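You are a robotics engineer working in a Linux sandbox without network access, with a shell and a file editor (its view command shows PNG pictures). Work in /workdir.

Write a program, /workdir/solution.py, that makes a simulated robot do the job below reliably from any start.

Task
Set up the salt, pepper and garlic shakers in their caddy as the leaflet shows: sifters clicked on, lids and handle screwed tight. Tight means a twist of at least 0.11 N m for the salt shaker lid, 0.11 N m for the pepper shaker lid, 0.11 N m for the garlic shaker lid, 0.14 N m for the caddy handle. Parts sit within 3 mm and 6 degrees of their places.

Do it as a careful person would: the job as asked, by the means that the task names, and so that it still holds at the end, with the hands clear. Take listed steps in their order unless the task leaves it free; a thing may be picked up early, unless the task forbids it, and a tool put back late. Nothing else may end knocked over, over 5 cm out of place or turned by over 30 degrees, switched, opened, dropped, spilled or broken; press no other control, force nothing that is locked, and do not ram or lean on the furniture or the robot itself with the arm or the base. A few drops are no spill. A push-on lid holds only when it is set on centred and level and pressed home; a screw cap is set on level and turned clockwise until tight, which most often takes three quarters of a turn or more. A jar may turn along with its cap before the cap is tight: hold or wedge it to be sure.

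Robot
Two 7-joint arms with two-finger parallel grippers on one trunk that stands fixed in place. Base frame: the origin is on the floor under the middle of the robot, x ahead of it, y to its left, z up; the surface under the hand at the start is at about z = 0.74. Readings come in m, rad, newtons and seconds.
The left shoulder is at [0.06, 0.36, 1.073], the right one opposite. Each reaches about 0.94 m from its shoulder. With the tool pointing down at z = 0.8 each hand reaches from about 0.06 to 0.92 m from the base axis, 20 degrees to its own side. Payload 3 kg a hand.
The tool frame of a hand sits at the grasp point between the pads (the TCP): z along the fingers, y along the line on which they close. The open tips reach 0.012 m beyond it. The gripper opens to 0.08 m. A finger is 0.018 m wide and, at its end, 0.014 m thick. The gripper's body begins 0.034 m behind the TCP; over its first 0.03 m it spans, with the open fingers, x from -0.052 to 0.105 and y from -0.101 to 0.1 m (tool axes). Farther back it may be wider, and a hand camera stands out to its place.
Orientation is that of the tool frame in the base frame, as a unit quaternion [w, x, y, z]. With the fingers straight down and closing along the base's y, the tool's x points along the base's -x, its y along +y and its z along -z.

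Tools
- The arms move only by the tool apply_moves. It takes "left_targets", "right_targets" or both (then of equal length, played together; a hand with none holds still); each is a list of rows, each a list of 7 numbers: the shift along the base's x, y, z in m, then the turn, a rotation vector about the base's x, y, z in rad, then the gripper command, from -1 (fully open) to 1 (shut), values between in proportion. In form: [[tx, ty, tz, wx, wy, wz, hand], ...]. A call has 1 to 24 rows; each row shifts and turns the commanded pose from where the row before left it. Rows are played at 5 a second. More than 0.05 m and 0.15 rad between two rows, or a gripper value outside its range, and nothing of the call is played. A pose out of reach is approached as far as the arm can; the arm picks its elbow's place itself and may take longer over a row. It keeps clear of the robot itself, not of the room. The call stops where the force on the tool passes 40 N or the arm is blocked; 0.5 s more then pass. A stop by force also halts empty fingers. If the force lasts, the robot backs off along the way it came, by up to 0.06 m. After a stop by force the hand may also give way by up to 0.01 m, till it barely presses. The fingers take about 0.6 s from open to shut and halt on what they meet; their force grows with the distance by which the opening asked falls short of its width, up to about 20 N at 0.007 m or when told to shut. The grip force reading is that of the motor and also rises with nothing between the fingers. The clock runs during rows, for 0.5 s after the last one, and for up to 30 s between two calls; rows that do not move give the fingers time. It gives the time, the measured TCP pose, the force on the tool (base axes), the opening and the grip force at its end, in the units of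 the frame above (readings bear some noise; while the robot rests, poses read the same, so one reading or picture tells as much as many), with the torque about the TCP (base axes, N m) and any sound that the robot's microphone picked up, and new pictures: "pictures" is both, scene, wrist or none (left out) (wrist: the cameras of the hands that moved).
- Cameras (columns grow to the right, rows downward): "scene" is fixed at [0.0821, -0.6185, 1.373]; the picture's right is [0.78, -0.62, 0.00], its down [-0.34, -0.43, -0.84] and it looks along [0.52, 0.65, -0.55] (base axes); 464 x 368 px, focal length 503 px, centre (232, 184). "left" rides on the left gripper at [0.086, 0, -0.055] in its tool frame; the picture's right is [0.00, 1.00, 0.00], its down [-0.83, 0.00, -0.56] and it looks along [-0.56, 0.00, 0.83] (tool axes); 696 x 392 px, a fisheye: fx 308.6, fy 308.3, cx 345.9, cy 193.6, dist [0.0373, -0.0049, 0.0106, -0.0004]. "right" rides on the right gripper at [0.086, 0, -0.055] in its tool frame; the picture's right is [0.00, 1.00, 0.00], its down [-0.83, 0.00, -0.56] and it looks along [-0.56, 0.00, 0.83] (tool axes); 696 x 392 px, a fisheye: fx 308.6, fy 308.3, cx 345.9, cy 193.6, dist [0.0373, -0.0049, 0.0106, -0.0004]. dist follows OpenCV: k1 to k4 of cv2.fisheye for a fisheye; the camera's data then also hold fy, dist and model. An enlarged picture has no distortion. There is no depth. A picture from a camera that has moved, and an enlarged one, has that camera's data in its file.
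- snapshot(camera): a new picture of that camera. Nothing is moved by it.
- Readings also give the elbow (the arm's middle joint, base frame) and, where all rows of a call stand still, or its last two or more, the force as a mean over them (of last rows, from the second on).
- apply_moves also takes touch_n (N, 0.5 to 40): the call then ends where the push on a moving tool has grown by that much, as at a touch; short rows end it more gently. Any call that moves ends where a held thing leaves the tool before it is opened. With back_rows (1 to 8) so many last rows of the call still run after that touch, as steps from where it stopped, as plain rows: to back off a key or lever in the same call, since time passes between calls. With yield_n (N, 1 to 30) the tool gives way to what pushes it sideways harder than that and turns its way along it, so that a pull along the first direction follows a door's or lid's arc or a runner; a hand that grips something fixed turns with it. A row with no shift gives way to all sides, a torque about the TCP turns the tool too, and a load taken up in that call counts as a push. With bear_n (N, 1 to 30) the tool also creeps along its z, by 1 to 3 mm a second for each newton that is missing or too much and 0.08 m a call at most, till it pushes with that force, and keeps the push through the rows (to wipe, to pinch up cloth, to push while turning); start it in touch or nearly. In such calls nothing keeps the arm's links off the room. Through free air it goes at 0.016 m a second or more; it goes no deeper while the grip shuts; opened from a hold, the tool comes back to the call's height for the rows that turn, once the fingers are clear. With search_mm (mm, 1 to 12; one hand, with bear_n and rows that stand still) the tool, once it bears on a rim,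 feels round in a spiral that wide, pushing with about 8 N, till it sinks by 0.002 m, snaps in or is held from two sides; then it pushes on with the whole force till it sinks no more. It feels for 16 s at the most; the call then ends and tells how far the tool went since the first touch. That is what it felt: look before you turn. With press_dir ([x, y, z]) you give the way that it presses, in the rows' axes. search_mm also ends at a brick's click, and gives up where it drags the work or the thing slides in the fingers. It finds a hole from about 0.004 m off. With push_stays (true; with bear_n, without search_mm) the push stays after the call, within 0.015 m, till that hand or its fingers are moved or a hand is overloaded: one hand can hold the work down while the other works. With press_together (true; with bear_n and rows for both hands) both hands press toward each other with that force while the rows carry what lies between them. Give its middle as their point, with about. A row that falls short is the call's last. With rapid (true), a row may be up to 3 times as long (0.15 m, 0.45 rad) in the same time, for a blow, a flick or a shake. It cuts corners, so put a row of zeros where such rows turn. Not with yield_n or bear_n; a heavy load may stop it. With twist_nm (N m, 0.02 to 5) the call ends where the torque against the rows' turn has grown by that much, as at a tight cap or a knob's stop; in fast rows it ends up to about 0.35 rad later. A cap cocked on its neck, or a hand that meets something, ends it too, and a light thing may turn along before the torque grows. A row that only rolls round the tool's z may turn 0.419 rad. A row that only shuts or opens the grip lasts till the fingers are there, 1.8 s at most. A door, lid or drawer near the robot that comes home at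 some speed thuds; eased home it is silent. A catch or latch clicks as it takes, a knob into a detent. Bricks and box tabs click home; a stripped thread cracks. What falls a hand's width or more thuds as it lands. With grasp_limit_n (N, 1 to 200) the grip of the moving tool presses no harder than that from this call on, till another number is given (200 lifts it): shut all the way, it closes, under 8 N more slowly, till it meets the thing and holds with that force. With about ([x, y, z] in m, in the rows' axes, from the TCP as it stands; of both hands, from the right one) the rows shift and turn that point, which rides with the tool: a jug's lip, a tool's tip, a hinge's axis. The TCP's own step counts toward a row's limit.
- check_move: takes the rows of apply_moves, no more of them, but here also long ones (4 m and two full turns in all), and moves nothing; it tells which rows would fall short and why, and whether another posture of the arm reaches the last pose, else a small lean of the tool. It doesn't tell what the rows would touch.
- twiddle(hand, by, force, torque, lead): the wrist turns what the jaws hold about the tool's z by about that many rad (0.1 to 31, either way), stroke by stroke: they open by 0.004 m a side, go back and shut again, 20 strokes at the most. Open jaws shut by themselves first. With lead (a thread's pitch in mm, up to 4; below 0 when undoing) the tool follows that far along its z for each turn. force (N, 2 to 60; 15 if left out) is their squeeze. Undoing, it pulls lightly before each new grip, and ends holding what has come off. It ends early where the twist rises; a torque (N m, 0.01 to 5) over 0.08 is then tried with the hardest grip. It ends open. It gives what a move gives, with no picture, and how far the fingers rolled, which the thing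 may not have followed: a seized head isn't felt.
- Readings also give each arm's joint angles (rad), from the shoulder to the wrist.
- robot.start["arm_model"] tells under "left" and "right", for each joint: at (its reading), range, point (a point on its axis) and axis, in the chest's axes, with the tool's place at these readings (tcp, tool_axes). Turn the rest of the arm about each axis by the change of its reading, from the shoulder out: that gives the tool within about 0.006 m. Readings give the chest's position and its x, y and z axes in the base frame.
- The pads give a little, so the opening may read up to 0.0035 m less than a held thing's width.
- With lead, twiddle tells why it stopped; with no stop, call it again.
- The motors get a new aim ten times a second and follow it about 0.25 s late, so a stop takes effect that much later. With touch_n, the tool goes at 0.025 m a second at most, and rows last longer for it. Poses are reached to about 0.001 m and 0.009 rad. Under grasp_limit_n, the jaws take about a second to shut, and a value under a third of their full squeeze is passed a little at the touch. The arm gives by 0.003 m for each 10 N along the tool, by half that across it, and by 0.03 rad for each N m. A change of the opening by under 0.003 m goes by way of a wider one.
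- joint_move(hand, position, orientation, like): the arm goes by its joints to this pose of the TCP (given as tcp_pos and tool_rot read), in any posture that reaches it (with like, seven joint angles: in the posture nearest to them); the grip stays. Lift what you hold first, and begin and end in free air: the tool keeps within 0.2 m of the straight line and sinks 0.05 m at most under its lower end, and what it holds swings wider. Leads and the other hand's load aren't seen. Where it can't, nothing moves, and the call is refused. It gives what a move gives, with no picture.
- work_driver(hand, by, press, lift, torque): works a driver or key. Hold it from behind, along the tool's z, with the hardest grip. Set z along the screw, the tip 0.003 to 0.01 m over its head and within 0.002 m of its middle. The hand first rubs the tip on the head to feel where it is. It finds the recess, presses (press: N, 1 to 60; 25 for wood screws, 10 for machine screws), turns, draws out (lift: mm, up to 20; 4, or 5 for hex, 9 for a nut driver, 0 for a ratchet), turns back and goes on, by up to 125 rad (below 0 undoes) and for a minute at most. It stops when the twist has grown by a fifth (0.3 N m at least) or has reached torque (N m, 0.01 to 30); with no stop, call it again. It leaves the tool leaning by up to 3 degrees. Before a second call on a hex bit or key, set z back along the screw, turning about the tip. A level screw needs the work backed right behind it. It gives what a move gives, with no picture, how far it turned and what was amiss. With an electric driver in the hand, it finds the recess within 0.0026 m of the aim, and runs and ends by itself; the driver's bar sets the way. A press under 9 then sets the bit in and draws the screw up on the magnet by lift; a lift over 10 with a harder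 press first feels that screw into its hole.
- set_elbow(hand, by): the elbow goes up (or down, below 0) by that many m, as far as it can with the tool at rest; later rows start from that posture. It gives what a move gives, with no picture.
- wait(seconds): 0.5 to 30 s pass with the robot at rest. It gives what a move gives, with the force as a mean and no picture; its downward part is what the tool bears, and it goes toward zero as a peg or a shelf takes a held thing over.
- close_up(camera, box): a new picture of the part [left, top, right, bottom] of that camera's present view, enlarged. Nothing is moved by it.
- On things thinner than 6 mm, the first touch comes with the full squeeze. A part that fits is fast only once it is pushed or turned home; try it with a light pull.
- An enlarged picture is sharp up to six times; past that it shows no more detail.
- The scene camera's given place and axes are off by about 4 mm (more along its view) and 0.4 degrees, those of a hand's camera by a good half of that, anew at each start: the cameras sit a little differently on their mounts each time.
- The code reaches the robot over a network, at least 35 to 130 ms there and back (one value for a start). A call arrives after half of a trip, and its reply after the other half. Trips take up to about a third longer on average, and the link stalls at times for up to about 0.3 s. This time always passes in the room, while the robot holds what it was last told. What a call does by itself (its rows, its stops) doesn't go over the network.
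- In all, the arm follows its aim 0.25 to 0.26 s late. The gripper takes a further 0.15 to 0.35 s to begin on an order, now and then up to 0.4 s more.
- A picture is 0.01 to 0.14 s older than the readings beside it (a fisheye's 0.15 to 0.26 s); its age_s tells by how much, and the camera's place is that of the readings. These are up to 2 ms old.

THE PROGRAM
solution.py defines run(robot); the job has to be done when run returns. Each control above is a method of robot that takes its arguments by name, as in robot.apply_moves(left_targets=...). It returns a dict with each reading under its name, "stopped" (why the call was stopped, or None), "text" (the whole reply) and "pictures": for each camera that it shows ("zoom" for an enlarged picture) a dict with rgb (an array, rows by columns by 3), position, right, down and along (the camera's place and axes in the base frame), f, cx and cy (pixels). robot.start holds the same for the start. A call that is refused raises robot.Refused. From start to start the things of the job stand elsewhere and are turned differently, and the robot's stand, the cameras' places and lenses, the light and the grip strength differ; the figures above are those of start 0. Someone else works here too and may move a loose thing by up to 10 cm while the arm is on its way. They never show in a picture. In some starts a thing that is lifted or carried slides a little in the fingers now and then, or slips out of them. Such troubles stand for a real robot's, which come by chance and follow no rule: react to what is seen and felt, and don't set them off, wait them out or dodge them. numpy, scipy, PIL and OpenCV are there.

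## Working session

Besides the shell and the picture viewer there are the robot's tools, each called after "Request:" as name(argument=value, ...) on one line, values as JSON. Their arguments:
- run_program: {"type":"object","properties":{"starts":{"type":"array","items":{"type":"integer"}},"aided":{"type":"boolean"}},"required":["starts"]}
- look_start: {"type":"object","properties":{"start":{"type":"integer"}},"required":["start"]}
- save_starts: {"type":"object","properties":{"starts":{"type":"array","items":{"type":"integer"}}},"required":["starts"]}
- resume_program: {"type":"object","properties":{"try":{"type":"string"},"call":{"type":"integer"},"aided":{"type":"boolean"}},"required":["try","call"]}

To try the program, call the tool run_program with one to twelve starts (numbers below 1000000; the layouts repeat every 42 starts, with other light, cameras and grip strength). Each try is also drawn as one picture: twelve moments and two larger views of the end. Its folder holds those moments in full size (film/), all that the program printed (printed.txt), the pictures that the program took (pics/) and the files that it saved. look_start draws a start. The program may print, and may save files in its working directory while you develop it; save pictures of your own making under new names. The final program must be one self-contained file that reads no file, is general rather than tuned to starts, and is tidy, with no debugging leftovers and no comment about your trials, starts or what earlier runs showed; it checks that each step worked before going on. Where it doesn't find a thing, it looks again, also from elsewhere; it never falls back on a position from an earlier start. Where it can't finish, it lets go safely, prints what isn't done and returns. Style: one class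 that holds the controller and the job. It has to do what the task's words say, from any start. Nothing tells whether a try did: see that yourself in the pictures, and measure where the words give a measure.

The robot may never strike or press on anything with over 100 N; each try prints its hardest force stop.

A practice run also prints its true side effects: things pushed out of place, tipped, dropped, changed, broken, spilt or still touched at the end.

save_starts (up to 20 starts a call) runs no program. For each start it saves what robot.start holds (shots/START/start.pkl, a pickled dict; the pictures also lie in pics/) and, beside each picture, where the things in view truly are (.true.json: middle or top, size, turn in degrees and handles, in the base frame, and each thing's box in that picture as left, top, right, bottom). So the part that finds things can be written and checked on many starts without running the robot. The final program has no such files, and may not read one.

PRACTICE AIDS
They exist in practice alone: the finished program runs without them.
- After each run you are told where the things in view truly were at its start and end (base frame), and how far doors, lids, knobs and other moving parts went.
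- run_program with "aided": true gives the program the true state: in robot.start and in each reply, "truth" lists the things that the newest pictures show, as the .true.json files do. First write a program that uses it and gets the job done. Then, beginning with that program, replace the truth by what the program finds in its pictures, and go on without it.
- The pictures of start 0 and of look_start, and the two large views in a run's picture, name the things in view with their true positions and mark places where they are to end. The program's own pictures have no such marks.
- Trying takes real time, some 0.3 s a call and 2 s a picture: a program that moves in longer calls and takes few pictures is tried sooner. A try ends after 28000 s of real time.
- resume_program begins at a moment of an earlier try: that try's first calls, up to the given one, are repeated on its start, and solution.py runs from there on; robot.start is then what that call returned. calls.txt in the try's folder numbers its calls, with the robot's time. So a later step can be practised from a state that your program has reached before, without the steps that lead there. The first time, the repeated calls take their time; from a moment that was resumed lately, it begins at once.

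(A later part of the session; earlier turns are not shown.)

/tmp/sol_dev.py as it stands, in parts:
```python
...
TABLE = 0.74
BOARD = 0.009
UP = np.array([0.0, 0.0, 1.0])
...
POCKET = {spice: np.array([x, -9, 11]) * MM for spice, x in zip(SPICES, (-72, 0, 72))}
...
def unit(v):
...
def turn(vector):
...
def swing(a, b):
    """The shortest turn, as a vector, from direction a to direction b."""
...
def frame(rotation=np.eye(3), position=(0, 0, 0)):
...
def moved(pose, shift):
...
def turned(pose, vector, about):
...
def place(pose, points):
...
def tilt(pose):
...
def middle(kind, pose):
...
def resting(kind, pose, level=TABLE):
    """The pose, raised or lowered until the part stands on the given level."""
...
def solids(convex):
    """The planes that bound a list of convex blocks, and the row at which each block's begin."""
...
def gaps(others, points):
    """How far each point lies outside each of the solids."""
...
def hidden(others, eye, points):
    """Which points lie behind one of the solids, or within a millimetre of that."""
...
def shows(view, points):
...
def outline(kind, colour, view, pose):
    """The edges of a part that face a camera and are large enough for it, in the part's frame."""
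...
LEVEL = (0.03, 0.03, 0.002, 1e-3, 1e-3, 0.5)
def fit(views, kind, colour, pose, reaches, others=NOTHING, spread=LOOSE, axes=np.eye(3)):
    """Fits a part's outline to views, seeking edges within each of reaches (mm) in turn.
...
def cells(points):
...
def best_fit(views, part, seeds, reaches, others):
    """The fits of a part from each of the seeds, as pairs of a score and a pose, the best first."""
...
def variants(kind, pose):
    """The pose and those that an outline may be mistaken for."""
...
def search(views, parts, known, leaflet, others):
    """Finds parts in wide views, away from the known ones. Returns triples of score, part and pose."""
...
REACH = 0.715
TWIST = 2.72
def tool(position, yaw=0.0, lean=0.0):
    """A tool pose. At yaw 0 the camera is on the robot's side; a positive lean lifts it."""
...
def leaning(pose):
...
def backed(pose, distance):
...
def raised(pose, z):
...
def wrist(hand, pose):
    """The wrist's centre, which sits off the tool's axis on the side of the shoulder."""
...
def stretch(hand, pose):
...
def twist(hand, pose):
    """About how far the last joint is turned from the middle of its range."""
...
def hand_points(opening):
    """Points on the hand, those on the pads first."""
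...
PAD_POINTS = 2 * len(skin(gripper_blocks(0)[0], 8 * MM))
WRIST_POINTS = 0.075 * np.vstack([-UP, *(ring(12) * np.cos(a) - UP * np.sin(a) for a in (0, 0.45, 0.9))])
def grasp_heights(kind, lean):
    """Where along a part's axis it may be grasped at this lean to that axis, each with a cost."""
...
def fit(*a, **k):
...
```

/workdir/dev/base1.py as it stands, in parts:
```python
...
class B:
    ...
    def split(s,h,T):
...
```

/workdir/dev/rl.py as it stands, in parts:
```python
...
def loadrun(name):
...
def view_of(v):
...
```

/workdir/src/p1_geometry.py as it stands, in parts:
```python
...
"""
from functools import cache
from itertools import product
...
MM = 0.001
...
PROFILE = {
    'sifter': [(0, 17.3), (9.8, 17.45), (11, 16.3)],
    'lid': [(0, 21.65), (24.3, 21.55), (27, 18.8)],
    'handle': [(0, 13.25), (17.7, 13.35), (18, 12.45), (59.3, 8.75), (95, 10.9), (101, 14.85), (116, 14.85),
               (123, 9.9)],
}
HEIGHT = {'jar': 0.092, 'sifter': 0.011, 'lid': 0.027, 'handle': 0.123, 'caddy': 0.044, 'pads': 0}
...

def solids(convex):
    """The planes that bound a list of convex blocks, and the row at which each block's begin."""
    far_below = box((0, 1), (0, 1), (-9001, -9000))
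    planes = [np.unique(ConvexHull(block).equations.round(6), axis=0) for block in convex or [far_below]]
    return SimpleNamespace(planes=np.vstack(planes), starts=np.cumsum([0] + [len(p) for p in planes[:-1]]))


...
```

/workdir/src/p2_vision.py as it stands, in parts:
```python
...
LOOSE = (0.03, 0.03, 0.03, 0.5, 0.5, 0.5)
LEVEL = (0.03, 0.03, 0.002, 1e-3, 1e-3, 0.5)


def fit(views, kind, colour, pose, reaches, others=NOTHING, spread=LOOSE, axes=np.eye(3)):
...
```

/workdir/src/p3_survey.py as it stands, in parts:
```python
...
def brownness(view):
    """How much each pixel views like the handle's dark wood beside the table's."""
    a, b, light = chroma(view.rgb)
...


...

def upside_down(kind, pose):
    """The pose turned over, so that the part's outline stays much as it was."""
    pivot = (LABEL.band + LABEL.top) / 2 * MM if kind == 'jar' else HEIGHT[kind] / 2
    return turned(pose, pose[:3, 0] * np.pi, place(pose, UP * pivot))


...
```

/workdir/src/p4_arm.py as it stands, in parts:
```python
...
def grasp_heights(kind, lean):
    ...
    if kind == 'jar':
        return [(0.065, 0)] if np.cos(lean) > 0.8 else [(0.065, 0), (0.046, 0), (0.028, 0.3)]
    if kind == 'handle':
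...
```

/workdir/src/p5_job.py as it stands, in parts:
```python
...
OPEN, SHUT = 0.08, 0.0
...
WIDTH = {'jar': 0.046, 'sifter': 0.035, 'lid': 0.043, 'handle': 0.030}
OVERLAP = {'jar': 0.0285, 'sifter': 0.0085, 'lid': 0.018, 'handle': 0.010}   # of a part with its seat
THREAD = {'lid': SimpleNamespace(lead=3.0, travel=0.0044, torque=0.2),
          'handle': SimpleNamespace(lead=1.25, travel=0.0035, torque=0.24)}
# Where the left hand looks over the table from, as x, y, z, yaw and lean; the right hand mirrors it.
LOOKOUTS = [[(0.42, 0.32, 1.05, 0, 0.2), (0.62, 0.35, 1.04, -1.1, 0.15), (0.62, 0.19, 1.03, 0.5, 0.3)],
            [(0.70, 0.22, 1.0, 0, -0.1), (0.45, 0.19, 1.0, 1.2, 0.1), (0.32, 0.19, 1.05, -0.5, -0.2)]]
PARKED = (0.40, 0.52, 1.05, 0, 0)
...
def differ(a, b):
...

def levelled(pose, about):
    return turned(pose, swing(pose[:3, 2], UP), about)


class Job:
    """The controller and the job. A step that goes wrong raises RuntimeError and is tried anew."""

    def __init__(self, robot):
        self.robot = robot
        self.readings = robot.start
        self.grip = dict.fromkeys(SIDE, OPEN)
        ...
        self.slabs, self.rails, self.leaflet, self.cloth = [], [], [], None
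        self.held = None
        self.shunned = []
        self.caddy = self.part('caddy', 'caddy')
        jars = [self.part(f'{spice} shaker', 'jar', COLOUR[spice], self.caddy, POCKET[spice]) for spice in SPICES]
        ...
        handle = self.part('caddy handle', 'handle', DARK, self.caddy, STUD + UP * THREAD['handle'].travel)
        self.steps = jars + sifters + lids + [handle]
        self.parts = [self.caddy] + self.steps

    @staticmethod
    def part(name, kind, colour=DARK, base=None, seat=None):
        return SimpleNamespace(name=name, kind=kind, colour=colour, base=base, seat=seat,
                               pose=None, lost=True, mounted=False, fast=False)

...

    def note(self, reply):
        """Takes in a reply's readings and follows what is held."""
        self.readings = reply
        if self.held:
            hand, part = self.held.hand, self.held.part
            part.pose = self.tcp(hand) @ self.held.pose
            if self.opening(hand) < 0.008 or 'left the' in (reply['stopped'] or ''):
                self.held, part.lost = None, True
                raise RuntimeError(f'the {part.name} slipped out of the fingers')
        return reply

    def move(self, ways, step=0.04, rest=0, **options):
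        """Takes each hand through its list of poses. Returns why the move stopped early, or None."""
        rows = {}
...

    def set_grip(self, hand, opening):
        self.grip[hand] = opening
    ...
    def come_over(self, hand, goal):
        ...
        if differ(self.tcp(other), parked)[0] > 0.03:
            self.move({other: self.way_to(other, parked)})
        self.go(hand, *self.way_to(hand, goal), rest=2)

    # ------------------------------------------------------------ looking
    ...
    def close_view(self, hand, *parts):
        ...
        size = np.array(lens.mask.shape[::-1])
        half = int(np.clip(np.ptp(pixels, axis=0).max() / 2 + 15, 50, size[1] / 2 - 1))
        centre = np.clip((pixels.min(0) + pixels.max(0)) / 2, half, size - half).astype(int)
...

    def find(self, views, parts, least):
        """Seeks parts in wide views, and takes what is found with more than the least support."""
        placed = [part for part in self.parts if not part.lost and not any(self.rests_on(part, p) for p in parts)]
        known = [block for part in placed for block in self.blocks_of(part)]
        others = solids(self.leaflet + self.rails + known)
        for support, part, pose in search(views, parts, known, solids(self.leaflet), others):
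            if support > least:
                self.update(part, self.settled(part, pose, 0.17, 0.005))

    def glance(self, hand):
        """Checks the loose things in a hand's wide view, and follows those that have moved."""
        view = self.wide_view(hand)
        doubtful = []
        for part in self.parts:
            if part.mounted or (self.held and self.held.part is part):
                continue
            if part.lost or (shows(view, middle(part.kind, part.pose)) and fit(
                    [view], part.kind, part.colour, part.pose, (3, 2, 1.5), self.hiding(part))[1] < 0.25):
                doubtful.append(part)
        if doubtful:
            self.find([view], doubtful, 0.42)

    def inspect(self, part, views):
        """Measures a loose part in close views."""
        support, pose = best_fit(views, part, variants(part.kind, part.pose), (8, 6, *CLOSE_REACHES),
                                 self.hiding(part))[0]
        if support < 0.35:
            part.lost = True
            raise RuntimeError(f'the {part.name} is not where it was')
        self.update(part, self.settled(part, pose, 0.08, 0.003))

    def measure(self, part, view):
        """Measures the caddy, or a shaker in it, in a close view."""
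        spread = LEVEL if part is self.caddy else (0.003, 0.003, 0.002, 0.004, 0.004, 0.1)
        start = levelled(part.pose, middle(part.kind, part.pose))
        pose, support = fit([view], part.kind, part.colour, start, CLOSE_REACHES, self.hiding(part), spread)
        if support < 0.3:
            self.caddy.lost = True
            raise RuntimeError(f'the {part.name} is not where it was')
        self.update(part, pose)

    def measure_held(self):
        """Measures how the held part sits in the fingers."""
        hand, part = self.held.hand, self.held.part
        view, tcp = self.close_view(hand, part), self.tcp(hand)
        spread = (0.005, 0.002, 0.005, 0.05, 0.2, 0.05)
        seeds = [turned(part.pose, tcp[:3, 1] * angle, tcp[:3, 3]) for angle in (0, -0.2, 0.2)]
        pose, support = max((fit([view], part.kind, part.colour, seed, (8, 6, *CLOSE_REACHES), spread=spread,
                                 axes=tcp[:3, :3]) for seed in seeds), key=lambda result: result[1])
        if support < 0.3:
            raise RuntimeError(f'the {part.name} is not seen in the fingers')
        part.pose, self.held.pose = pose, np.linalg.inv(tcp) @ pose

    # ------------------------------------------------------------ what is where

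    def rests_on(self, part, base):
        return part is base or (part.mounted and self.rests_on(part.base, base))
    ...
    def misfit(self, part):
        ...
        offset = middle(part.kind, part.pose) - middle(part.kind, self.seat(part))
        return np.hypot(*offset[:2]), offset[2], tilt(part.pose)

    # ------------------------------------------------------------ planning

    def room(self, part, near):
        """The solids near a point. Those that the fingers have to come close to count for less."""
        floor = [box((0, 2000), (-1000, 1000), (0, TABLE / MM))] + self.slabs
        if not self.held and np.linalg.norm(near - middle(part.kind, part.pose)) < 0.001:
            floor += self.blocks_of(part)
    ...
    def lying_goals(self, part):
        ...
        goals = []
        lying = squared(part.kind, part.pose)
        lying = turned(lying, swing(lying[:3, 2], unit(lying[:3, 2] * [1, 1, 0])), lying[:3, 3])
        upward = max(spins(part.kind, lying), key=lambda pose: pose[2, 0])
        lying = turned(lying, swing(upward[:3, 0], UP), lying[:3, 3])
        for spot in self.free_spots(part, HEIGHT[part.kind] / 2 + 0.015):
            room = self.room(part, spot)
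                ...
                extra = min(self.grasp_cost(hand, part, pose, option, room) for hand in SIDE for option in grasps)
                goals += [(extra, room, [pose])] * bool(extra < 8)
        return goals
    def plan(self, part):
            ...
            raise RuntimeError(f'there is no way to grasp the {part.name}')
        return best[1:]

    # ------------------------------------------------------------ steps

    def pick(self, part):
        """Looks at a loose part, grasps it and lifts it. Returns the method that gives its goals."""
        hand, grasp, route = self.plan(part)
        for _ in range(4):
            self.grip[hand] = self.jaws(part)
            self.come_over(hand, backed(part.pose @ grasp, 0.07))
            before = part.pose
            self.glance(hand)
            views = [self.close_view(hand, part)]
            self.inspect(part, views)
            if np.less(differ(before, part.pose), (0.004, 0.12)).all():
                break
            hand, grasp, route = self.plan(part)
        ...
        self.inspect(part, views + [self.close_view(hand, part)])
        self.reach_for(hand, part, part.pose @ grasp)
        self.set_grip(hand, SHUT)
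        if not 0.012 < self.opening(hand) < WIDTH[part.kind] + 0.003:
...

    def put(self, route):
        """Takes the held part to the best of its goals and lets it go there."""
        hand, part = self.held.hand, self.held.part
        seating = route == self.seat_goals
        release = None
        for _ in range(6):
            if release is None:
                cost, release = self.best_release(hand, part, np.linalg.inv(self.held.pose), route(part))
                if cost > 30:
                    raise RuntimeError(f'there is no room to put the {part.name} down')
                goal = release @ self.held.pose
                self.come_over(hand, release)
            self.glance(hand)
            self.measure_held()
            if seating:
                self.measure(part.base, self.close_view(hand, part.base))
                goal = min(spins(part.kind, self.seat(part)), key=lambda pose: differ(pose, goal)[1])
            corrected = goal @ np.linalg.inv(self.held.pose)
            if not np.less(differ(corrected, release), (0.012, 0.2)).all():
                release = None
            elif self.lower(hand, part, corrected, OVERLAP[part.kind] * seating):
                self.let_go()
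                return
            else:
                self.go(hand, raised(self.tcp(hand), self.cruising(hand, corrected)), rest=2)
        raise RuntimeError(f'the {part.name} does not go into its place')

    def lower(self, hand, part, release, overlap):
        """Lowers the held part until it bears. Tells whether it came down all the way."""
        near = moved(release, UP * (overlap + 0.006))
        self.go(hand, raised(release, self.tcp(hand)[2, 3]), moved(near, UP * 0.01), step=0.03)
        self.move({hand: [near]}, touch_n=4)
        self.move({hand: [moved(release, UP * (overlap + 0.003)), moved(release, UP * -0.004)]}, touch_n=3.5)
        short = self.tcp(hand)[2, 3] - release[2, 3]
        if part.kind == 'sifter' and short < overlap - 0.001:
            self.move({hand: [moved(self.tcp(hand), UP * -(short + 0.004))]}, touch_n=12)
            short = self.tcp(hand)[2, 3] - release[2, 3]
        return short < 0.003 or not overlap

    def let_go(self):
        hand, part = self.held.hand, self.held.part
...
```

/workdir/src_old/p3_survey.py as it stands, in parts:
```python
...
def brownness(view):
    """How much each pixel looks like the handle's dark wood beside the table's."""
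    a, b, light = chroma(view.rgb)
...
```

```bash
cd /workdir && cp -r src /tmp/src_009 && python - <<'E'
import re
p='src/p5_job.py'; s=open(p).read()
def rep(a,b,n=1):
    global s
    assert s.count(a)==n,(a,s.count(a)); s=s.replace(a,b)
def method(name,new):
    global s
    m=re.search(r'\n    def '+name+r'\(.*?(?=\n\n    (?:def |@|# ---)|\n\n\ndef )',s,re.S); assert m,name
    s=s[:m.start()]+('\n'+new.strip('\n') if new else '')+s[m.end()+(0 if new else 1):]

rep("""THREAD = {'lid': SimpleNamespace(lead=3.0, travel=0.0044, torque=0.2),
          'handle': SimpleNamespace(lead=1.25, travel=0.0035, torque=0.24)}""",
"""THREAD = {'lid': SimpleNamespace(lead=3.0, travel=0.0044, torque=0.2, squeeze=17),
          'handle': SimpleNamespace(lead=1.25, travel=0.0035, torque=0.24, squeeze=27)}
STROKE = 1.0                # how far a leaning hand turns a thread with one grip""")
rep("""def levelled(pose, about):
    return turned(pose, swing(pose[:3, 2], UP), about)
""","""def levelled(pose, about):
    return turned(pose, swing(pose[:3, 2], UP), about)


def flattened(kind, pose):
    \"\"\"The nearest pose in which a part stands on an end or lies on a side.\"\"\"
    pose = squared(kind, pose)
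    axis = pose[:3, np.argmax(np.abs(pose[2, :3]))]
    return turned(pose, swing(axis, UP * np.sign(axis[2])), middle(kind, pose))
""")
rep("""        self.held = None
        self.shunned = []
""","""        self.held = self.active = None
        self.snapped = False
        self.shunned = []
""")
rep("""        self.steps = jars + sifters + lids + [handle]
        self.parts = [self.caddy] + self.steps
""","""        self.stages = [jars, sifters, lids, [handle]]
        self.parts = [self.caddy, *jars, *sifters, *lids, handle]
""")
method('note','''
    def note(self, reply):
        """Takes in a reply's readings and follows what is held."""
        self.readings = reply
        self.snapped |= 'snap' in str(reply.get('heard'))
        if self.held:
            hand, part = self.held.hand, self.held.part
            self.update(part, self.tcp(hand) @ self.held.pose)
            if self.opening(hand) < 0.5 * self.held.width:
                self.held, part.lost = None, True
                raise RuntimeError(f'the {part.name} slipped out of the fingers')
        return reply
''')
method('set_grip','''
    def set_grip(self, hand, opening, limit=200):
        self.grip[hand] = opening
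        self.move({hand: []}, rest=1, grasp_limit_n=limit)
''')
rep("""            self.move({other: self.way_to(other, parked)})
""","""            self.move({other: self.way_to(other, parked)})
        self.active = hand
""")
rep("np.ptp(pixels, axis=0).max() / 2 + 15, 50","np.ptp(pixels, axis=0).max() / 2 + 30, 55")
method('find','''
    def find(self, views, parts, least):
        """Seeks parts in wide views, and takes what is found with more than the least support."""
        placed = [part for part in self.parts if not part.lost and not any(self.rests_on(part, p) for p in parts)]
        known = [block for part in placed for block in self.blocks_of(part)]
        others = solids(self.leaflet + self.rails + known)
        for support, part, pose in search(views, parts, known, solids(self.leaflet), others):
            if support > least:
                self.update(part, self.settled(part, views, pose, (4, 3, 2, 1.5), others))
''')
method('glance','''
    def glance(self, hand):
        """Checks the loose things in a hand's wide view, and follows those that have moved."""
        view = self.wide_view(hand)
        loose = [part for part in self.parts if not part.mounted and not (self.held and self.held.part is part)]
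        for part in loose:
            if not part.lost:
                others = self.hiding(part)
                points = place(part.pose, outline(part.kind, part.colour, view, part.pose)[:, :3])
                if (shows(view, points) & ~hidden(others, view.eye, points)).sum() > 0.7 * len(points):
                    part.lost = fit([view], part.kind, part.colour, part.pose, (4, 3, 2, 1.5), others)[1] < 0.28
        if any(part.lost for part in loose):
            self.find([view], [part for part in loose if part.lost], 0.5)
''')
method('inspect','''
    def inspect(self, part, views):
        """Measures a loose part in close views."""
        others, reaches = self.hiding(part), (8, 6, *CLOSE_REACHES)
        pose = best_fit(views, part, variants(part.kind, part.pose), reaches, others)[0][1]
        pose = self.settled(part, views, pose, CLOSE_REACHES, others)
        if fit(views, part.kind, part.colour, pose, CLOSE_REACHES[-1:], others)[1] < 0.45:
            part.lost = True
            raise RuntimeError(f'the {part.name} is not where it was')
        self.update(part, pose)
''')
method('measure','''
    def measure(self, part, view):
        """Measures the caddy, or a shaker in it, in a close view."""
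        spread = LEVEL if part is self.caddy else (0.003, 0.003, 0.002, 0.004, 0.004, 0.1)
        start = levelled(part.pose, middle(part.kind, part.pose))
        pose, support = fit([view], part.kind, part.colour, start, CLOSE_REACHES, self.hiding(part), spread)
        if support < 0.35:
            self.caddy.lost = part.lost = True
            part.mounted = part.fast = False
            raise RuntimeError(f'the {part.name} is not where it was')
        self.update(part, pose)
''')
method('measure_held','''
    def measure_held(self):
        """Measures how the held part sits in the fingers. Tells whether it could be made out."""
        hand, part = self.held.hand, self.held.part
        view, tcp = self.close_view(hand, part), self.tcp(hand)
        spread = (0.005, 0.002, 0.005, 0.05, 0.2, 0.05)
        seeds = [moved(turned(part.pose, tcp[:3, 1] * angle, tcp[:3, 3]), -UP * sag)
                 for sag in (0, 0.007, 0.014, 0.021) for angle in (0, -0.25, 0.25, -0.55, 0.55)]
        pose, support = max((fit([view], part.kind, part.colour, seed, (6, *CLOSE_REACHES), spread=spread,
                                 axes=tcp[:3, :3]) for seed in seeds), key=lambda result: result[1])
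        if support > 0.42:
            self.held.pose = np.linalg.inv(tcp) @ pose
            self.update(part, pose)
        return support > 0.42
''')
method('settled','''
    def level_under(self, part, point):
        """The height of the table, a board or the caddy's pockets under a point."""
        spot = np.array([*point[:2], TABLE + 0.001])
        if part is not self.caddy and gaps(solids(self.blocks_of(self.caddy)), spot).min() < 0:
            return TABLE + POCKET['salt'][2]
        return TABLE + BOARD * (gaps(solids(self.slabs), spot).min() < 0.002)

    def settled(self, part, views, pose, reaches, others):
        """The pose, or one near it that fits about as well and in which the part rests flat."""
        flat = resting(part.kind, flattened(part.kind, pose), self.level_under(part, middle(part.kind, pose)))
        flat, support = fit(views, part.kind, part.colour, flat, reaches, others, FLAT)
        free = fit(views, part.kind, part.colour, pose, reaches[-1:], others)[1]
        return flat if support > free - 0.04 else pose
''')
rep("""        return np.hypot(*offset[:2]), offset[2], tilt(part.pose)
""","""        return np.hypot(*offset[:2]), offset[2], tilt(part.pose)

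    def note_seated(self, part):
        \"\"\"Notes whether a part, as last seen, sits on its base.\"\"\"
        beside, above, lean = self.misfit(part)
        part.mounted = beside < 0.004 and -0.007 < above < 0.003 and lean < 0.1
        part.fast = part.mounted and (part.kind == 'jar' or part.kind == 'sifter' and self.snapped)
""")
method('cost','''
    def crowding(self, hand, poses, opening, room):
        """How near a hand's poses bring it to things, and how deep into cloth."""
        points = np.array([np.vstack([place(pose, hand_points(opening)), wrist(hand, pose) + WRIST_POINTS])
                           for pose in poses])
        gap = gaps(room, points).min((0, 1))
        rows, columns = np.moveaxis(cells(points), -1, 0)
        sunk = np.where(self.cloth[rows, columns] > TABLE, self.cloth[rows, columns] - points[..., 2], 0).clip(0)
        return (4 * np.exp(-gap.clip(0) / room.margins).sum() + 4000 * (-gap).clip(0).sum()
                + 200 * sunk[:, :PAD_POINTS].max() + 150 * sunk.max())

    def cost(self, hand, poses, opening, room):
        """How bad a hand's poses are: near the arm's limits, crowded, tried in vain, or a long way round."""
        lean, wound = leaning(poses[0]), abs(twist(hand, poses[0]))
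        spans = [stretch(hand, pose) for pose in poses]
        if lean > 0.95 or wound > TWIST or max(spans) > REACH or min(spans) < 0.27:
            return np.inf
        vain = sum(name == hand and np.less(differ(raised(pose, 2), raised(poses[0], 2)), (0.06, 0.4)).all()
                   for name, pose in self.shunned)
        effort = 0.5 * min(differ(self.tcp(hand), poses[0])[1], 0.6) + 0.5 * (hand != self.active)
        return (self.crowding(hand, poses, opening, room) + 3 * vain + effort + 0.02 * wound ** 4 + lean ** 2
                + np.interp(max(spans), [0.27, 0.4, 0.6, 0.69, REACH], [2, 0, 0, 0.4, 1.5]))
''')
rep("""        lying = squared(part.kind, part.pose)
        lying = turned(lying, swing(lying[:3, 2], unit(lying[:3, 2] * [1, 1, 0])), lying[:3, 3])
        upward = max(spins(part.kind, lying), key=lambda pose: pose[2, 0])
        lying = turned(lying, swing(upward[:3, 0], UP), lying[:3, 3])
""","""        lying = frame(turn([0, np.pi / 2, 0]))
""")
rep("""                goals += [(extra, room, [pose])] * bool(extra < 8)""","""                goals += [(extra, room, spins(part.kind, pose))] * bool(extra < 8)""")
rep("""        return best[1:]

""","""        return best[1:]

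    def plan_fastening(self, part, pose):
        \"\"\"The best hand and grasp for a part on its seat: upright, or leaning if it is too far for that.\"\"\"
        room = self.room(part, middle(part.kind, part.pose))
        for lean in np.radians([0, 12, 17, 22, 27, 32]):
            grasps = [spin @ tool(UP * grasp_heights(part.kind, lean)[0][0], 0, lean)
                      for spin in spins(part.kind, np.eye(4))]
            sweep = np.array([-0.5, 0, 0.5]) * STROKE if lean and part.kind in THREAD else [0]
            cost, hand, k = min((max(self.cost(hand, [pose @ frame(turn(UP * angle)) @ grasp], self.jaws(part), room)
                                     for angle in sweep), hand, k) for hand in SIDE for k, grasp in enumerate(grasps))
            if cost < 30:
                return hand, grasps[k]
        raise RuntimeError(f'the {part.name} is out of reach')

""")
method('pick','''
    def approach(self, part):
        """Brings the best hand just above a loose part and measures it. Returns the plan for the part."""
        plan = self.plan(part)
        for _ in range(4):
            hand, grasp, _ = plan
            self.grip[hand] = self.jaws(part)
            self.come_over(hand, backed(part.pose @ grasp, 0.07))
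            self.glance(hand)
            view = self.close_view(hand, part)
            self.inspect(part, [view])
            plan = self.plan(part)
            over = raised(backed(part.pose @ plan[1], 0.07), self.tcp(hand)[2, 3])
            if plan[0] == hand and np.less(differ(self.tcp(hand), over), (0.025, 0.28)).all():
                self.go(hand, over, backed(part.pose @ plan[1], 0.07), rest=2)
                self.inspect(part, [view, self.close_view(hand, part)])
                return plan
        raise RuntimeError(f'the {part.name} looks different from each side')

    def pick(self, hand, part, grasp):
        self.reach_for(hand, part, squared(part.kind, part.pose) @ grasp)
        self.set_grip(hand, SHUT)
        tcp = self.tcp(hand)
        if not 0.012 < self.opening(hand) < WIDTH[part.kind] + 0.003:
            self.shunned.append((hand, tcp))
            raise RuntimeError(f'the fingers did not close on the {part.name}')
        self.held = SimpleNamespace(hand=hand, part=part, pose=np.linalg.inv(tcp) @ part.pose,
                                    width=self.opening(hand), origin=tcp)
        self.go(hand, moved(tcp, UP * 0.03), step=0.015)
''')
open(p,'w').write(s)
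E
grep -n "def squared" -A8 src/p5_job.py
```

```text
34:def squared(kind, pose):
35-    """The pose of a round part, spun until its y is level."""
36-    if kind not in PROFILE or abs(pose[2, 2]) > 0.9999:
37-        return pose
38-    return pose @ frame(turn(UP * np.arctan2(pose[2, 1], pose[2, 0])))
39-
40-
41-def levelled(pose, about):
42-    return turned(pose, swing(pose[:3, 2], UP), about)
```

```bash
cd /workdir && python - <<'E'
import re
p='src/p5_job.py'; s=open(p).read()
def rep(a,b,n=1):
    global s
    assert s.count(a)==n,(a,s.count(a)); s=s.replace(a,b)
rep("""def squared(kind, pose):""","""def spun_like(kind, pose, other):
    \"\"\"Of the poses that look the same as this one, the nearest to another.\"\"\"
    if kind in PROFILE:
        return frame(turn(swing(other[:3, 2], pose[:3, 2])) @ other[:3, :3], pose[:3, 3])
    return min(spins(kind, pose), key=lambda option: differ(option, other)[1])


def squared(kind, pose):""")
rep("""            raise RuntimeError(f'the {part.name} is not where it was')
        self.update(part, pose)

    def measure(""","""            raise RuntimeError(f'the {part.name} is not where it was')
        self.update(part, spun_like(part.kind, pose, part.pose))

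    def measure(""")
rep("squared(part.kind, part.pose) @ grasp)\n        self.set_grip","part.pose @ grasp)\n        self.set_grip")
rep("(extra, room, spins(part.kind, pose))","(extra, room, spins('jar', pose))")
i=s.index('    def put(self, route):')
s=s[:i]+'''    def put(self, route):
        """Takes the held part to the best of its goals and lets it go there."""
        hand, part = self.held.hand, self.held.part
        seating = route == self.seat_goals
        release = None
        for _ in range(8):
            if release is None:
                cost, release = self.best_release(hand, part, np.linalg.inv(self.held.pose), route(part))
                if cost > 30:
                    raise RuntimeError(f'there is no room to put the {part.name} down')
                goal = release @ self.held.pose
                self.come_over(hand, release)
            self.glance(hand)
            seen = self.measure_held()
            if not seen and route != self.lying_goals:
                raise RuntimeError(f'the {part.name} cannot be made out in the fingers')
            if seating:
                self.measure(part.base, self.close_view(hand, part.base))
                goal = self.seat(part) if part.kind in PROFILE else spun_like(part.kind, self.seat(part), goal)
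            if part.kind in PROFILE:
                goal = spun_like(part.kind, goal, release @ self.held.pose)
            corrected = goal @ np.linalg.inv(self.held.pose)
            if not np.less(differ(corrected, release), (0.012, 0.2)).all():
                release = None
            elif self.lower(hand, part, corrected, OVERLAP[part.kind] * seating) or not seen:
                self.let_go()
                return
            else:
                self.go(hand, raised(self.tcp(hand), self.cruising(hand, corrected)), rest=2)
        raise RuntimeError(f'the {part.name} does not go into its place')

    def lower(self, hand, part, release, overlap):
        """Lowers the held part until it bears. Tells whether it came down all the way."""
        above = lambda height: moved(release, UP * height)
        self.go(hand, raised(release, self.tcp(hand)[2, 3]), above(overlap + 0.018), step=0.03)
        if not self.move({hand: [above(overlap + 0.005)]}, touch_n=4):
            self.move({hand: [above(overlap + 0.003), above(-0.004)]}, touch_n=3.5)
        short = self.tcp(hand)[2, 3] - release[2, 3]
        if part.kind == 'sifter' and short < overlap - 0.002 and not self.snapped:
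            self.move({hand: [moved(self.tcp(hand), UP * -(short + 0.004))]}, touch_n=10)
            short = self.tcp(hand)[2, 3] - release[2, 3]
        return short < 0.003 or self.snapped

    def let_go(self):
        """Opens the fingers as far as there is room, so that nothing clings to them, and rises."""
        hand, part = self.held.hand, self.held.part
        room = self.room(part, middle(part.kind, part.pose))
        self.held = None
        self.set_grip(hand, min(self.jaws(part) + np.array([0, 0.004, 0.008, 0.012]),
                                key=lambda opening: self.crowding(hand, [self.tcp(hand)], opening, room) - 250 * opening))
        self.rise(hand)

    def rise(self, hand):
        tcp = self.tcp(hand)
        self.move({hand: [raised(moved(tcp, UP * 0.055), self.cruising(hand, tcp))]}, step=0.025, rest=2)

    def check_seated(self, hand, part):
        """Looks at a part that has been put on its base, and notes whether it sits there."""
        view = self.close_view(hand, part, *[part.base] * (part.base is not self.caddy))
        if part.base is not self.caddy:
            self.measure(part.base, view)
        lean = 0.004 if part.kind == 'jar' else 0.05
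        start = levelled(part.pose, middle(part.kind, part.pose))
        pose, support = fit([view], part.kind, part.colour, start, CLOSE_REACHES, self.hiding(part),
                            (0.004, 0.004, 0.004, lean, lean, 0.1))
        if support < 0.4:
            part.lost, part.mounted = True, False
            raise RuntimeError(f'the {part.name} is not where it was put')
        self.update(part, pose)
        self.note_seated(part)

    def carry(self, part):
        """Takes a loose part to its seat, or to a place from which it can be taken there."""
        hand, grasp, route = self.approach(part)
        self.note_seated(part)
        if part.mounted:
            self.rise(hand)
            return
        self.pick(hand, part, grasp)
        self.put(route)
        if route == self.seat_goals:
            self.check_seated(hand, part)

    def fasten(self, part):
        """Clicks a sifter on, or screws a lid or the handle tight, once it sits on its base."""
        travel = THREAD[part.kind].travel if part.kind in THREAD else 0
        sunk = UP * np.clip(self.misfit(part)[1], -travel, 0)
        hand, grasp = self.plan_fastening(part, moved(self.seat(part), sunk))
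        like = self.seat(part)
        tcp = lambda: moved(spun_like(part.kind, self.seat(part), like), sunk) @ grasp
        self.grip[hand] = self.jaws(part) if travel else 0.01
        self.come_over(hand, backed(tcp(), 0.06))
        self.glance(hand)
        self.measure(part.base, self.close_view(hand, part.base))
        if travel:
            self.reach_for(hand, part, tcp())
            done = (self.twiddle if leaning(tcp()) < 0.1 else self.stroke)(hand, part, tcp())
        else:
            done = self.press(hand, moved(tcp(), UP * (HEIGHT[part.kind] - 0.002)))
        self.rise(hand)
        part.pose = moved(self.seat(part), UP * -travel / 2)
        self.check_seated(hand, part)
        part.fast = done and part.mounted and (self.snapped and not travel or self.misfit(part)[1] < 0.001 - travel * 0.7)

    def press(self, hand, tcp):
        """Pushes down with the fingertips, which are to meet a sifter's top at tcp."""
        self.go(hand, raised(tcp, self.tcp(hand)[2, 3]), moved(tcp, UP * 0.01))
        self.move({hand: [moved(tcp, UP * -0.008)]}, touch_n=12)
        if not self.snapped:
            self.move({hand: [moved(self.tcp(hand), UP * -0.005)]}, touch_n=12)
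        return True

    def twiddle(self, hand, part, _):
        """Turns a thread with the upright hand. Tells whether it has become tight."""
        thread = THREAD[part.kind]
        for _ in range(3):
            reply = self.note(self.robot.twiddle(hand=hand, by=12, force=15, torque=thread.torque, lead=thread.lead))
            if reply['stopped']:
                break
        self.grip[hand] = self.opening(hand)
        return 'torque asked for' in (reply['stopped'] or '')

    def stroke(self, hand, part, tcp):
        """Turns a thread with a leaning hand, which swings about the part's axis. Tells whether it has become tight."""
        thread = THREAD[part.kind]
        sink = UP * -thread.lead * MM / (2 * np.pi)
        at = lambda angle: turned(tcp, -UP * (angle - STROKE / 2), tcp[:3, 3])
        angle, halts = STROKE / 2, 0
        for _ in range(30):
            self.go(hand, *[at(a) for a in np.linspace(angle, 0, 9)[1:]])
            self.set_grip(hand, SHUT, thread.squeeze)
            way = [moved(at(a), sink * a) for a in np.linspace(0, STROKE, 17)[1:]]
            stopped = self.move({hand: way}, twist_nm=thread.torque)
            angle = differ(self.tcp(hand), at(0))[1]
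            self.set_grip(hand, self.jaws(part) + 0.004)
            halts = halts + 1 if stopped and (angle < 0.4 or not halts) else 0
            if halts == 2:
                return True
            tcp = moved(tcp, sink * angle)
        return False

    def look_for(self, part):
        """Looks for a part from above its last place, and then from all round."""
        if part.pose is not None:
            x, y, _ = middle(part.kind, part.pose)
            hand = 'left' if y > 0 else 'right'
            self.come_over(hand, tool((np.clip(x - 0.08, 0.35, 0.68), y, TABLE + 0.26)))
            self.glance(hand)
        for lookouts in LOOKOUTS:
            if part.lost:
                self.survey(lookouts)
        if part.lost:
            raise RuntimeError(f'the {part.name} is nowhere to be seen')

    def put_back(self):
        """Stands the held part on the table, or else lowers it where it was taken from."""
        try:
            self.rise(self.held.hand)
            self.put(self.standing_goals)
        except RuntimeError:
            if self.held:
                hand, part, origin = self.held.hand, self.held.part, self.held.origin
                self.move({hand: [*self.way_to(hand, origin), moved(origin, UP * 0.04)]})
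                self.move({hand: [moved(origin, UP * -0.005)]}, touch_n=3)
                self.let_go()
                part.lost = True

    def withdraw(self):
        """After a setback: puts down what is held and takes the hands up."""
        while self.held:
            with suppress(RuntimeError):
                self.put_back()
        for hand in SIDE:
            tcp = self.tcp(hand)
            if self.grip[hand] == SHUT:
                self.set_grip(hand, min(self.opening(hand) + 0.012, OPEN))
            if tcp[2, 3] < self.cruising(hand, tcp) - 0.005:
                self.move({hand: [backed(tcp, 0.04)]}, step=0.02)
                self.rise(hand)

    def pending(self):
        """The parts that are not yet fast, in the leaflet's order. Of a kind, the one for a far pocket is first."""
        order = -1 if self.caddy.pose is not None and self.caddy.pose[0, 0] > 0.5 else 1
        return [part for stage in self.stages for part in stage[::order] if not part.fast]

    def advance(self, part):
        """Takes the next step with a part."""
        self.snapped = False
        for thing in (self.caddy, part):
            if thing.lost:
                self.look_for(thing)
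        (self.fasten if part.mounted else self.carry)(part)

    def run(self):
        self.survey(LOOKOUTS[0])
        trouble = None
        while self.pending() and self.pending()[0].tries < 14:
            part = self.pending()[0]
            part.tries += 1
            try:
                self.advance(part)
            except (RuntimeError, self.robot.Refused) as setback:
                trouble = setback
                self.withdraw()
        self.move({hand: self.way_to(hand, own_side(hand, *PARKED)) for hand in SIDE})
        if self.pending():
            print(f"Not done: {', '.join(part.name for part in self.pending())}. Last setback: {trouble}.")
        else:
            print('The shakers are in the caddy, the sifters are on, and the lids and the handle are tight.')


def run(robot):
    Job(robot).run()
'''
rep("pose=None, lost=True, mounted=False, fast=False)","pose=None, lost=True, mounted=False, fast=False, tries=0)")
open(p,'w').write(s)
p='src/p1_geometry.py'; s=open(p).read()
rep("from functools import cache","from contextlib import suppress\nfrom functools import cache")
s=s.replace("\n\n\n\ndef solids","\n\n\ndef solids")
open(p,'w').write(s)
p='src/p2_vision.py'; s=open(p).read()
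rep("LEVEL = (0.03, 0.03, 0.002, 1e-3, 1e-3, 0.5)\n","LEVEL = (0.03, 0.03, 0.002, 1e-3, 1e-3, 0.5)\nFLAT = (0.03, 0.03, 1e-5, 1e-4, 1e-4, 0.5)\n")
open(p,'w').write(s)
p='src/p4_arm.py'; s=open(p).read()
rep("return [(0.065, 0)] if np.cos(lean) > 0.8 else","return [(0.065, 0), (0.073, 3)] if np.cos(lean) > 0.8 else")
open(p,'w').write(s)
p='src/p3_survey.py'; s=open(p).read()
s=s.replace("\n\n\n\ndef upside_down","\n\n\ndef upside_down").replace("each pixel views like","each pixel looks like")
open(p,'w').write(s)
E
cat > dev/t31.py <<'E'
# replay recorded close views through the new inspect / measure_held / measure
from rl import *
for run_ in sys.argv[1:]:
    L=loadrun(run_); j=Job(SimpleNamespace(start={})); j.slabs,j.rails,j.leaflet,j.cloth=L['furniture']
    log=open('/workdir/runs/'+run_+'/log.txt').read().split('\n'); cur=None
    for l in log:
        if '========' in l: cur=next(p for p in j.parts if p.name==l.split('======== ')[1])
        w=l.split()
        if len(w)<3: continue
        bad=w[0]=='!!'
        if bad: w=[w[1],w[3].rstrip(':')]
        if w[1] not in('inspect','measure_held'): continue
        v=L['by'][int(w[0][1:])]; V=view_of(v)
        for p in j.parts: p.pose=v['parts'][p.name]
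        t=v['truth'][cur.name]; t0=time.time()
        try:
            if w[1]=='inspect': j.inspect(cur,[V]); ok=True
            else:
                j.held=SimpleNamespace(hand=v['hand'],part=cur,pose=None); j.close_view=lambda *a:V; j.tcp=lambda h:v['tcp']; ok=j.measure_held(); j.held=None
        except RuntimeError as e: ok=False
        e=(middle(cur.kind,cur.pose)-t['centre'])*1e3; dt=np.degrees(tilt(cur.pose))-t['tilt']
        if not ok or bad or np.abs(e).max()>1.2 or abs(dt)>1.8: print(run_,w[0],w[1],cur.name,ok,e.round(1),'tilt %.1f'%np.degrees(tilt(cur.pose)),t['tilt'],'%.1fs'%(time.time()-t0),'WASBAD'*bad)
E
cd dev; OMP_NUM_THREADS=1 python t31.py 009_start0 009_start24 009_start13
```

```text
009_start0 #43 measure_held pepper shaker False [0.8 0.6 0.9] tilt 90.1 90 0.1s WASBAD
009_start0 #276 inspect caddy handle False [173.4 -76.2   0.5] tilt 0.0 0 0.1s WASBAD
009_start24 #73 inspect pepper shaker True [ 0.3 -1.1  0. ] tilt 0.0 0 0.0s WASBAD
009_start24 #112 measure_held garlic shaker True [ 0.1 -0.6  0.5] tilt 2.7 2 0.2s WASBAD
009_start24 #127 inspect garlic shaker False [-0.3 50.2 13.8] tilt 147.6 0 0.0s WASBAD
009_start24 #199 measure_held pepper sifter True [ 0.2 -0.1 -1.4] tilt 0.9 0 0.2s 
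009_start24 #341 measure_held caddy handle True [-1.3 -0.1 -0.7] tilt 0.3 0 0.4s 
009_start13 #133 inspect salt shaker lid True [-0.2  0.8  1.2] tilt 1.7 0 0.1s 
009_start13 #156 inspect salt shaker lid True [-102.     5.4  -50.9] tilt 79.3 52 0.2s 
009_start13 #159 inspect salt shaker lid False [-102.     5.4  -50.9] tilt 79.3 52 0.1s WASBAD
009_start13 #166 inspect salt shaker lid True [ 0.4 -0.2  0.2] tilt 54.3 52 0.1s 
009_start13 #169 inspect salt shaker lid True [ 0.5 -0.1  0.2] tilt 54.2 52 0.1s 
009_start13 #171 inspect salt shaker lid True [ 0.3 -0.1  0.1] tilt 54.4 52 0.2s 
009_start13 #177 inspect salt shaker lid True [ 1.4 -0.4 -1.6] tilt 43.1 58 0.2s 
009_start13 #181 inspect salt shaker lid True [-0.2 -0.2  0.8] tilt 60.2 58 0.2s 
009_start13 #185 inspect salt shaker lid True [ 1.6 -0.5 -1.3] tilt 42.7 58 0.1s 
009_start13 #189 inspect salt shaker lid True [-0.1 -0.2  0.8] tilt 60.0 58 0.1s 
009_start13 #192 inspect salt shaker lid True [ 1.5  0.2 -0.5] tilt 48.8 58 0.1s 
009_start13 #198 inspect salt shaker lid True [ 1.3 -0.  -1.4] tilt 43.2 56 0.2s 
009_start13 #206 inspect salt shaker lid True [ 0.5 -0.5 -0.4] tilt 53.9 56 0.1s 
009_start13 #208 inspect salt shaker lid True [5.7 1.8 3.2] tilt 44.4 56 0.1s 
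009_start13 #218 inspect salt shaker lid True [ 1.7  0.5 -1.5] tilt 40.7 57 0.1s 
009_start13 #226 inspect salt shaker lid True [ 1.3  0.7 -1.3] tilt 41.2 57 0.1s 
009_start13 #235 inspect salt shaker lid True [ 2.2  0.5 -1.6] tilt 41.0 56 0.1s 
009_start13 #243 inspect salt shaker lid True [ 2.6  0.4 -1.7] tilt 40.0 56 0.1s 
009_start13 #250 inspect salt shaker lid True [ 2.6  0.5 -0.7] tilt 45.8 56 0.1s 
009_start13 #257 measure_held salt shaker lid True [ 0.9  0.4 -0.4] tilt 3.8 0 0.2s 
009_start13 #262 measure_held salt shaker lid True [-0.3 -0.2 -1.5] tilt 4.9 1 0.2s 
009_start13 #273 inspect salt shaker lid True [0.  0.4 0.9] tilt 1.2 0 0.1s WASBAD
009_start13 #280 inspect salt shaker lid True [-0.1  0.   0.8] tilt 0.9 0 0.1s WASBAD
009_start13 #287 inspect salt shaker lid True [ 0.  -0.1  0.7] tilt 1.5 0 0.1s WASBAD
009_start13 #294 inspect salt shaker lid True [0.1 0.2 0.9] tilt 1.6 0 0.1s WASBAD
009_start13 #301 inspect salt shaker lid True [0.1 0.5 0.8] tilt 1.1 0 0.1s WASBAD
```

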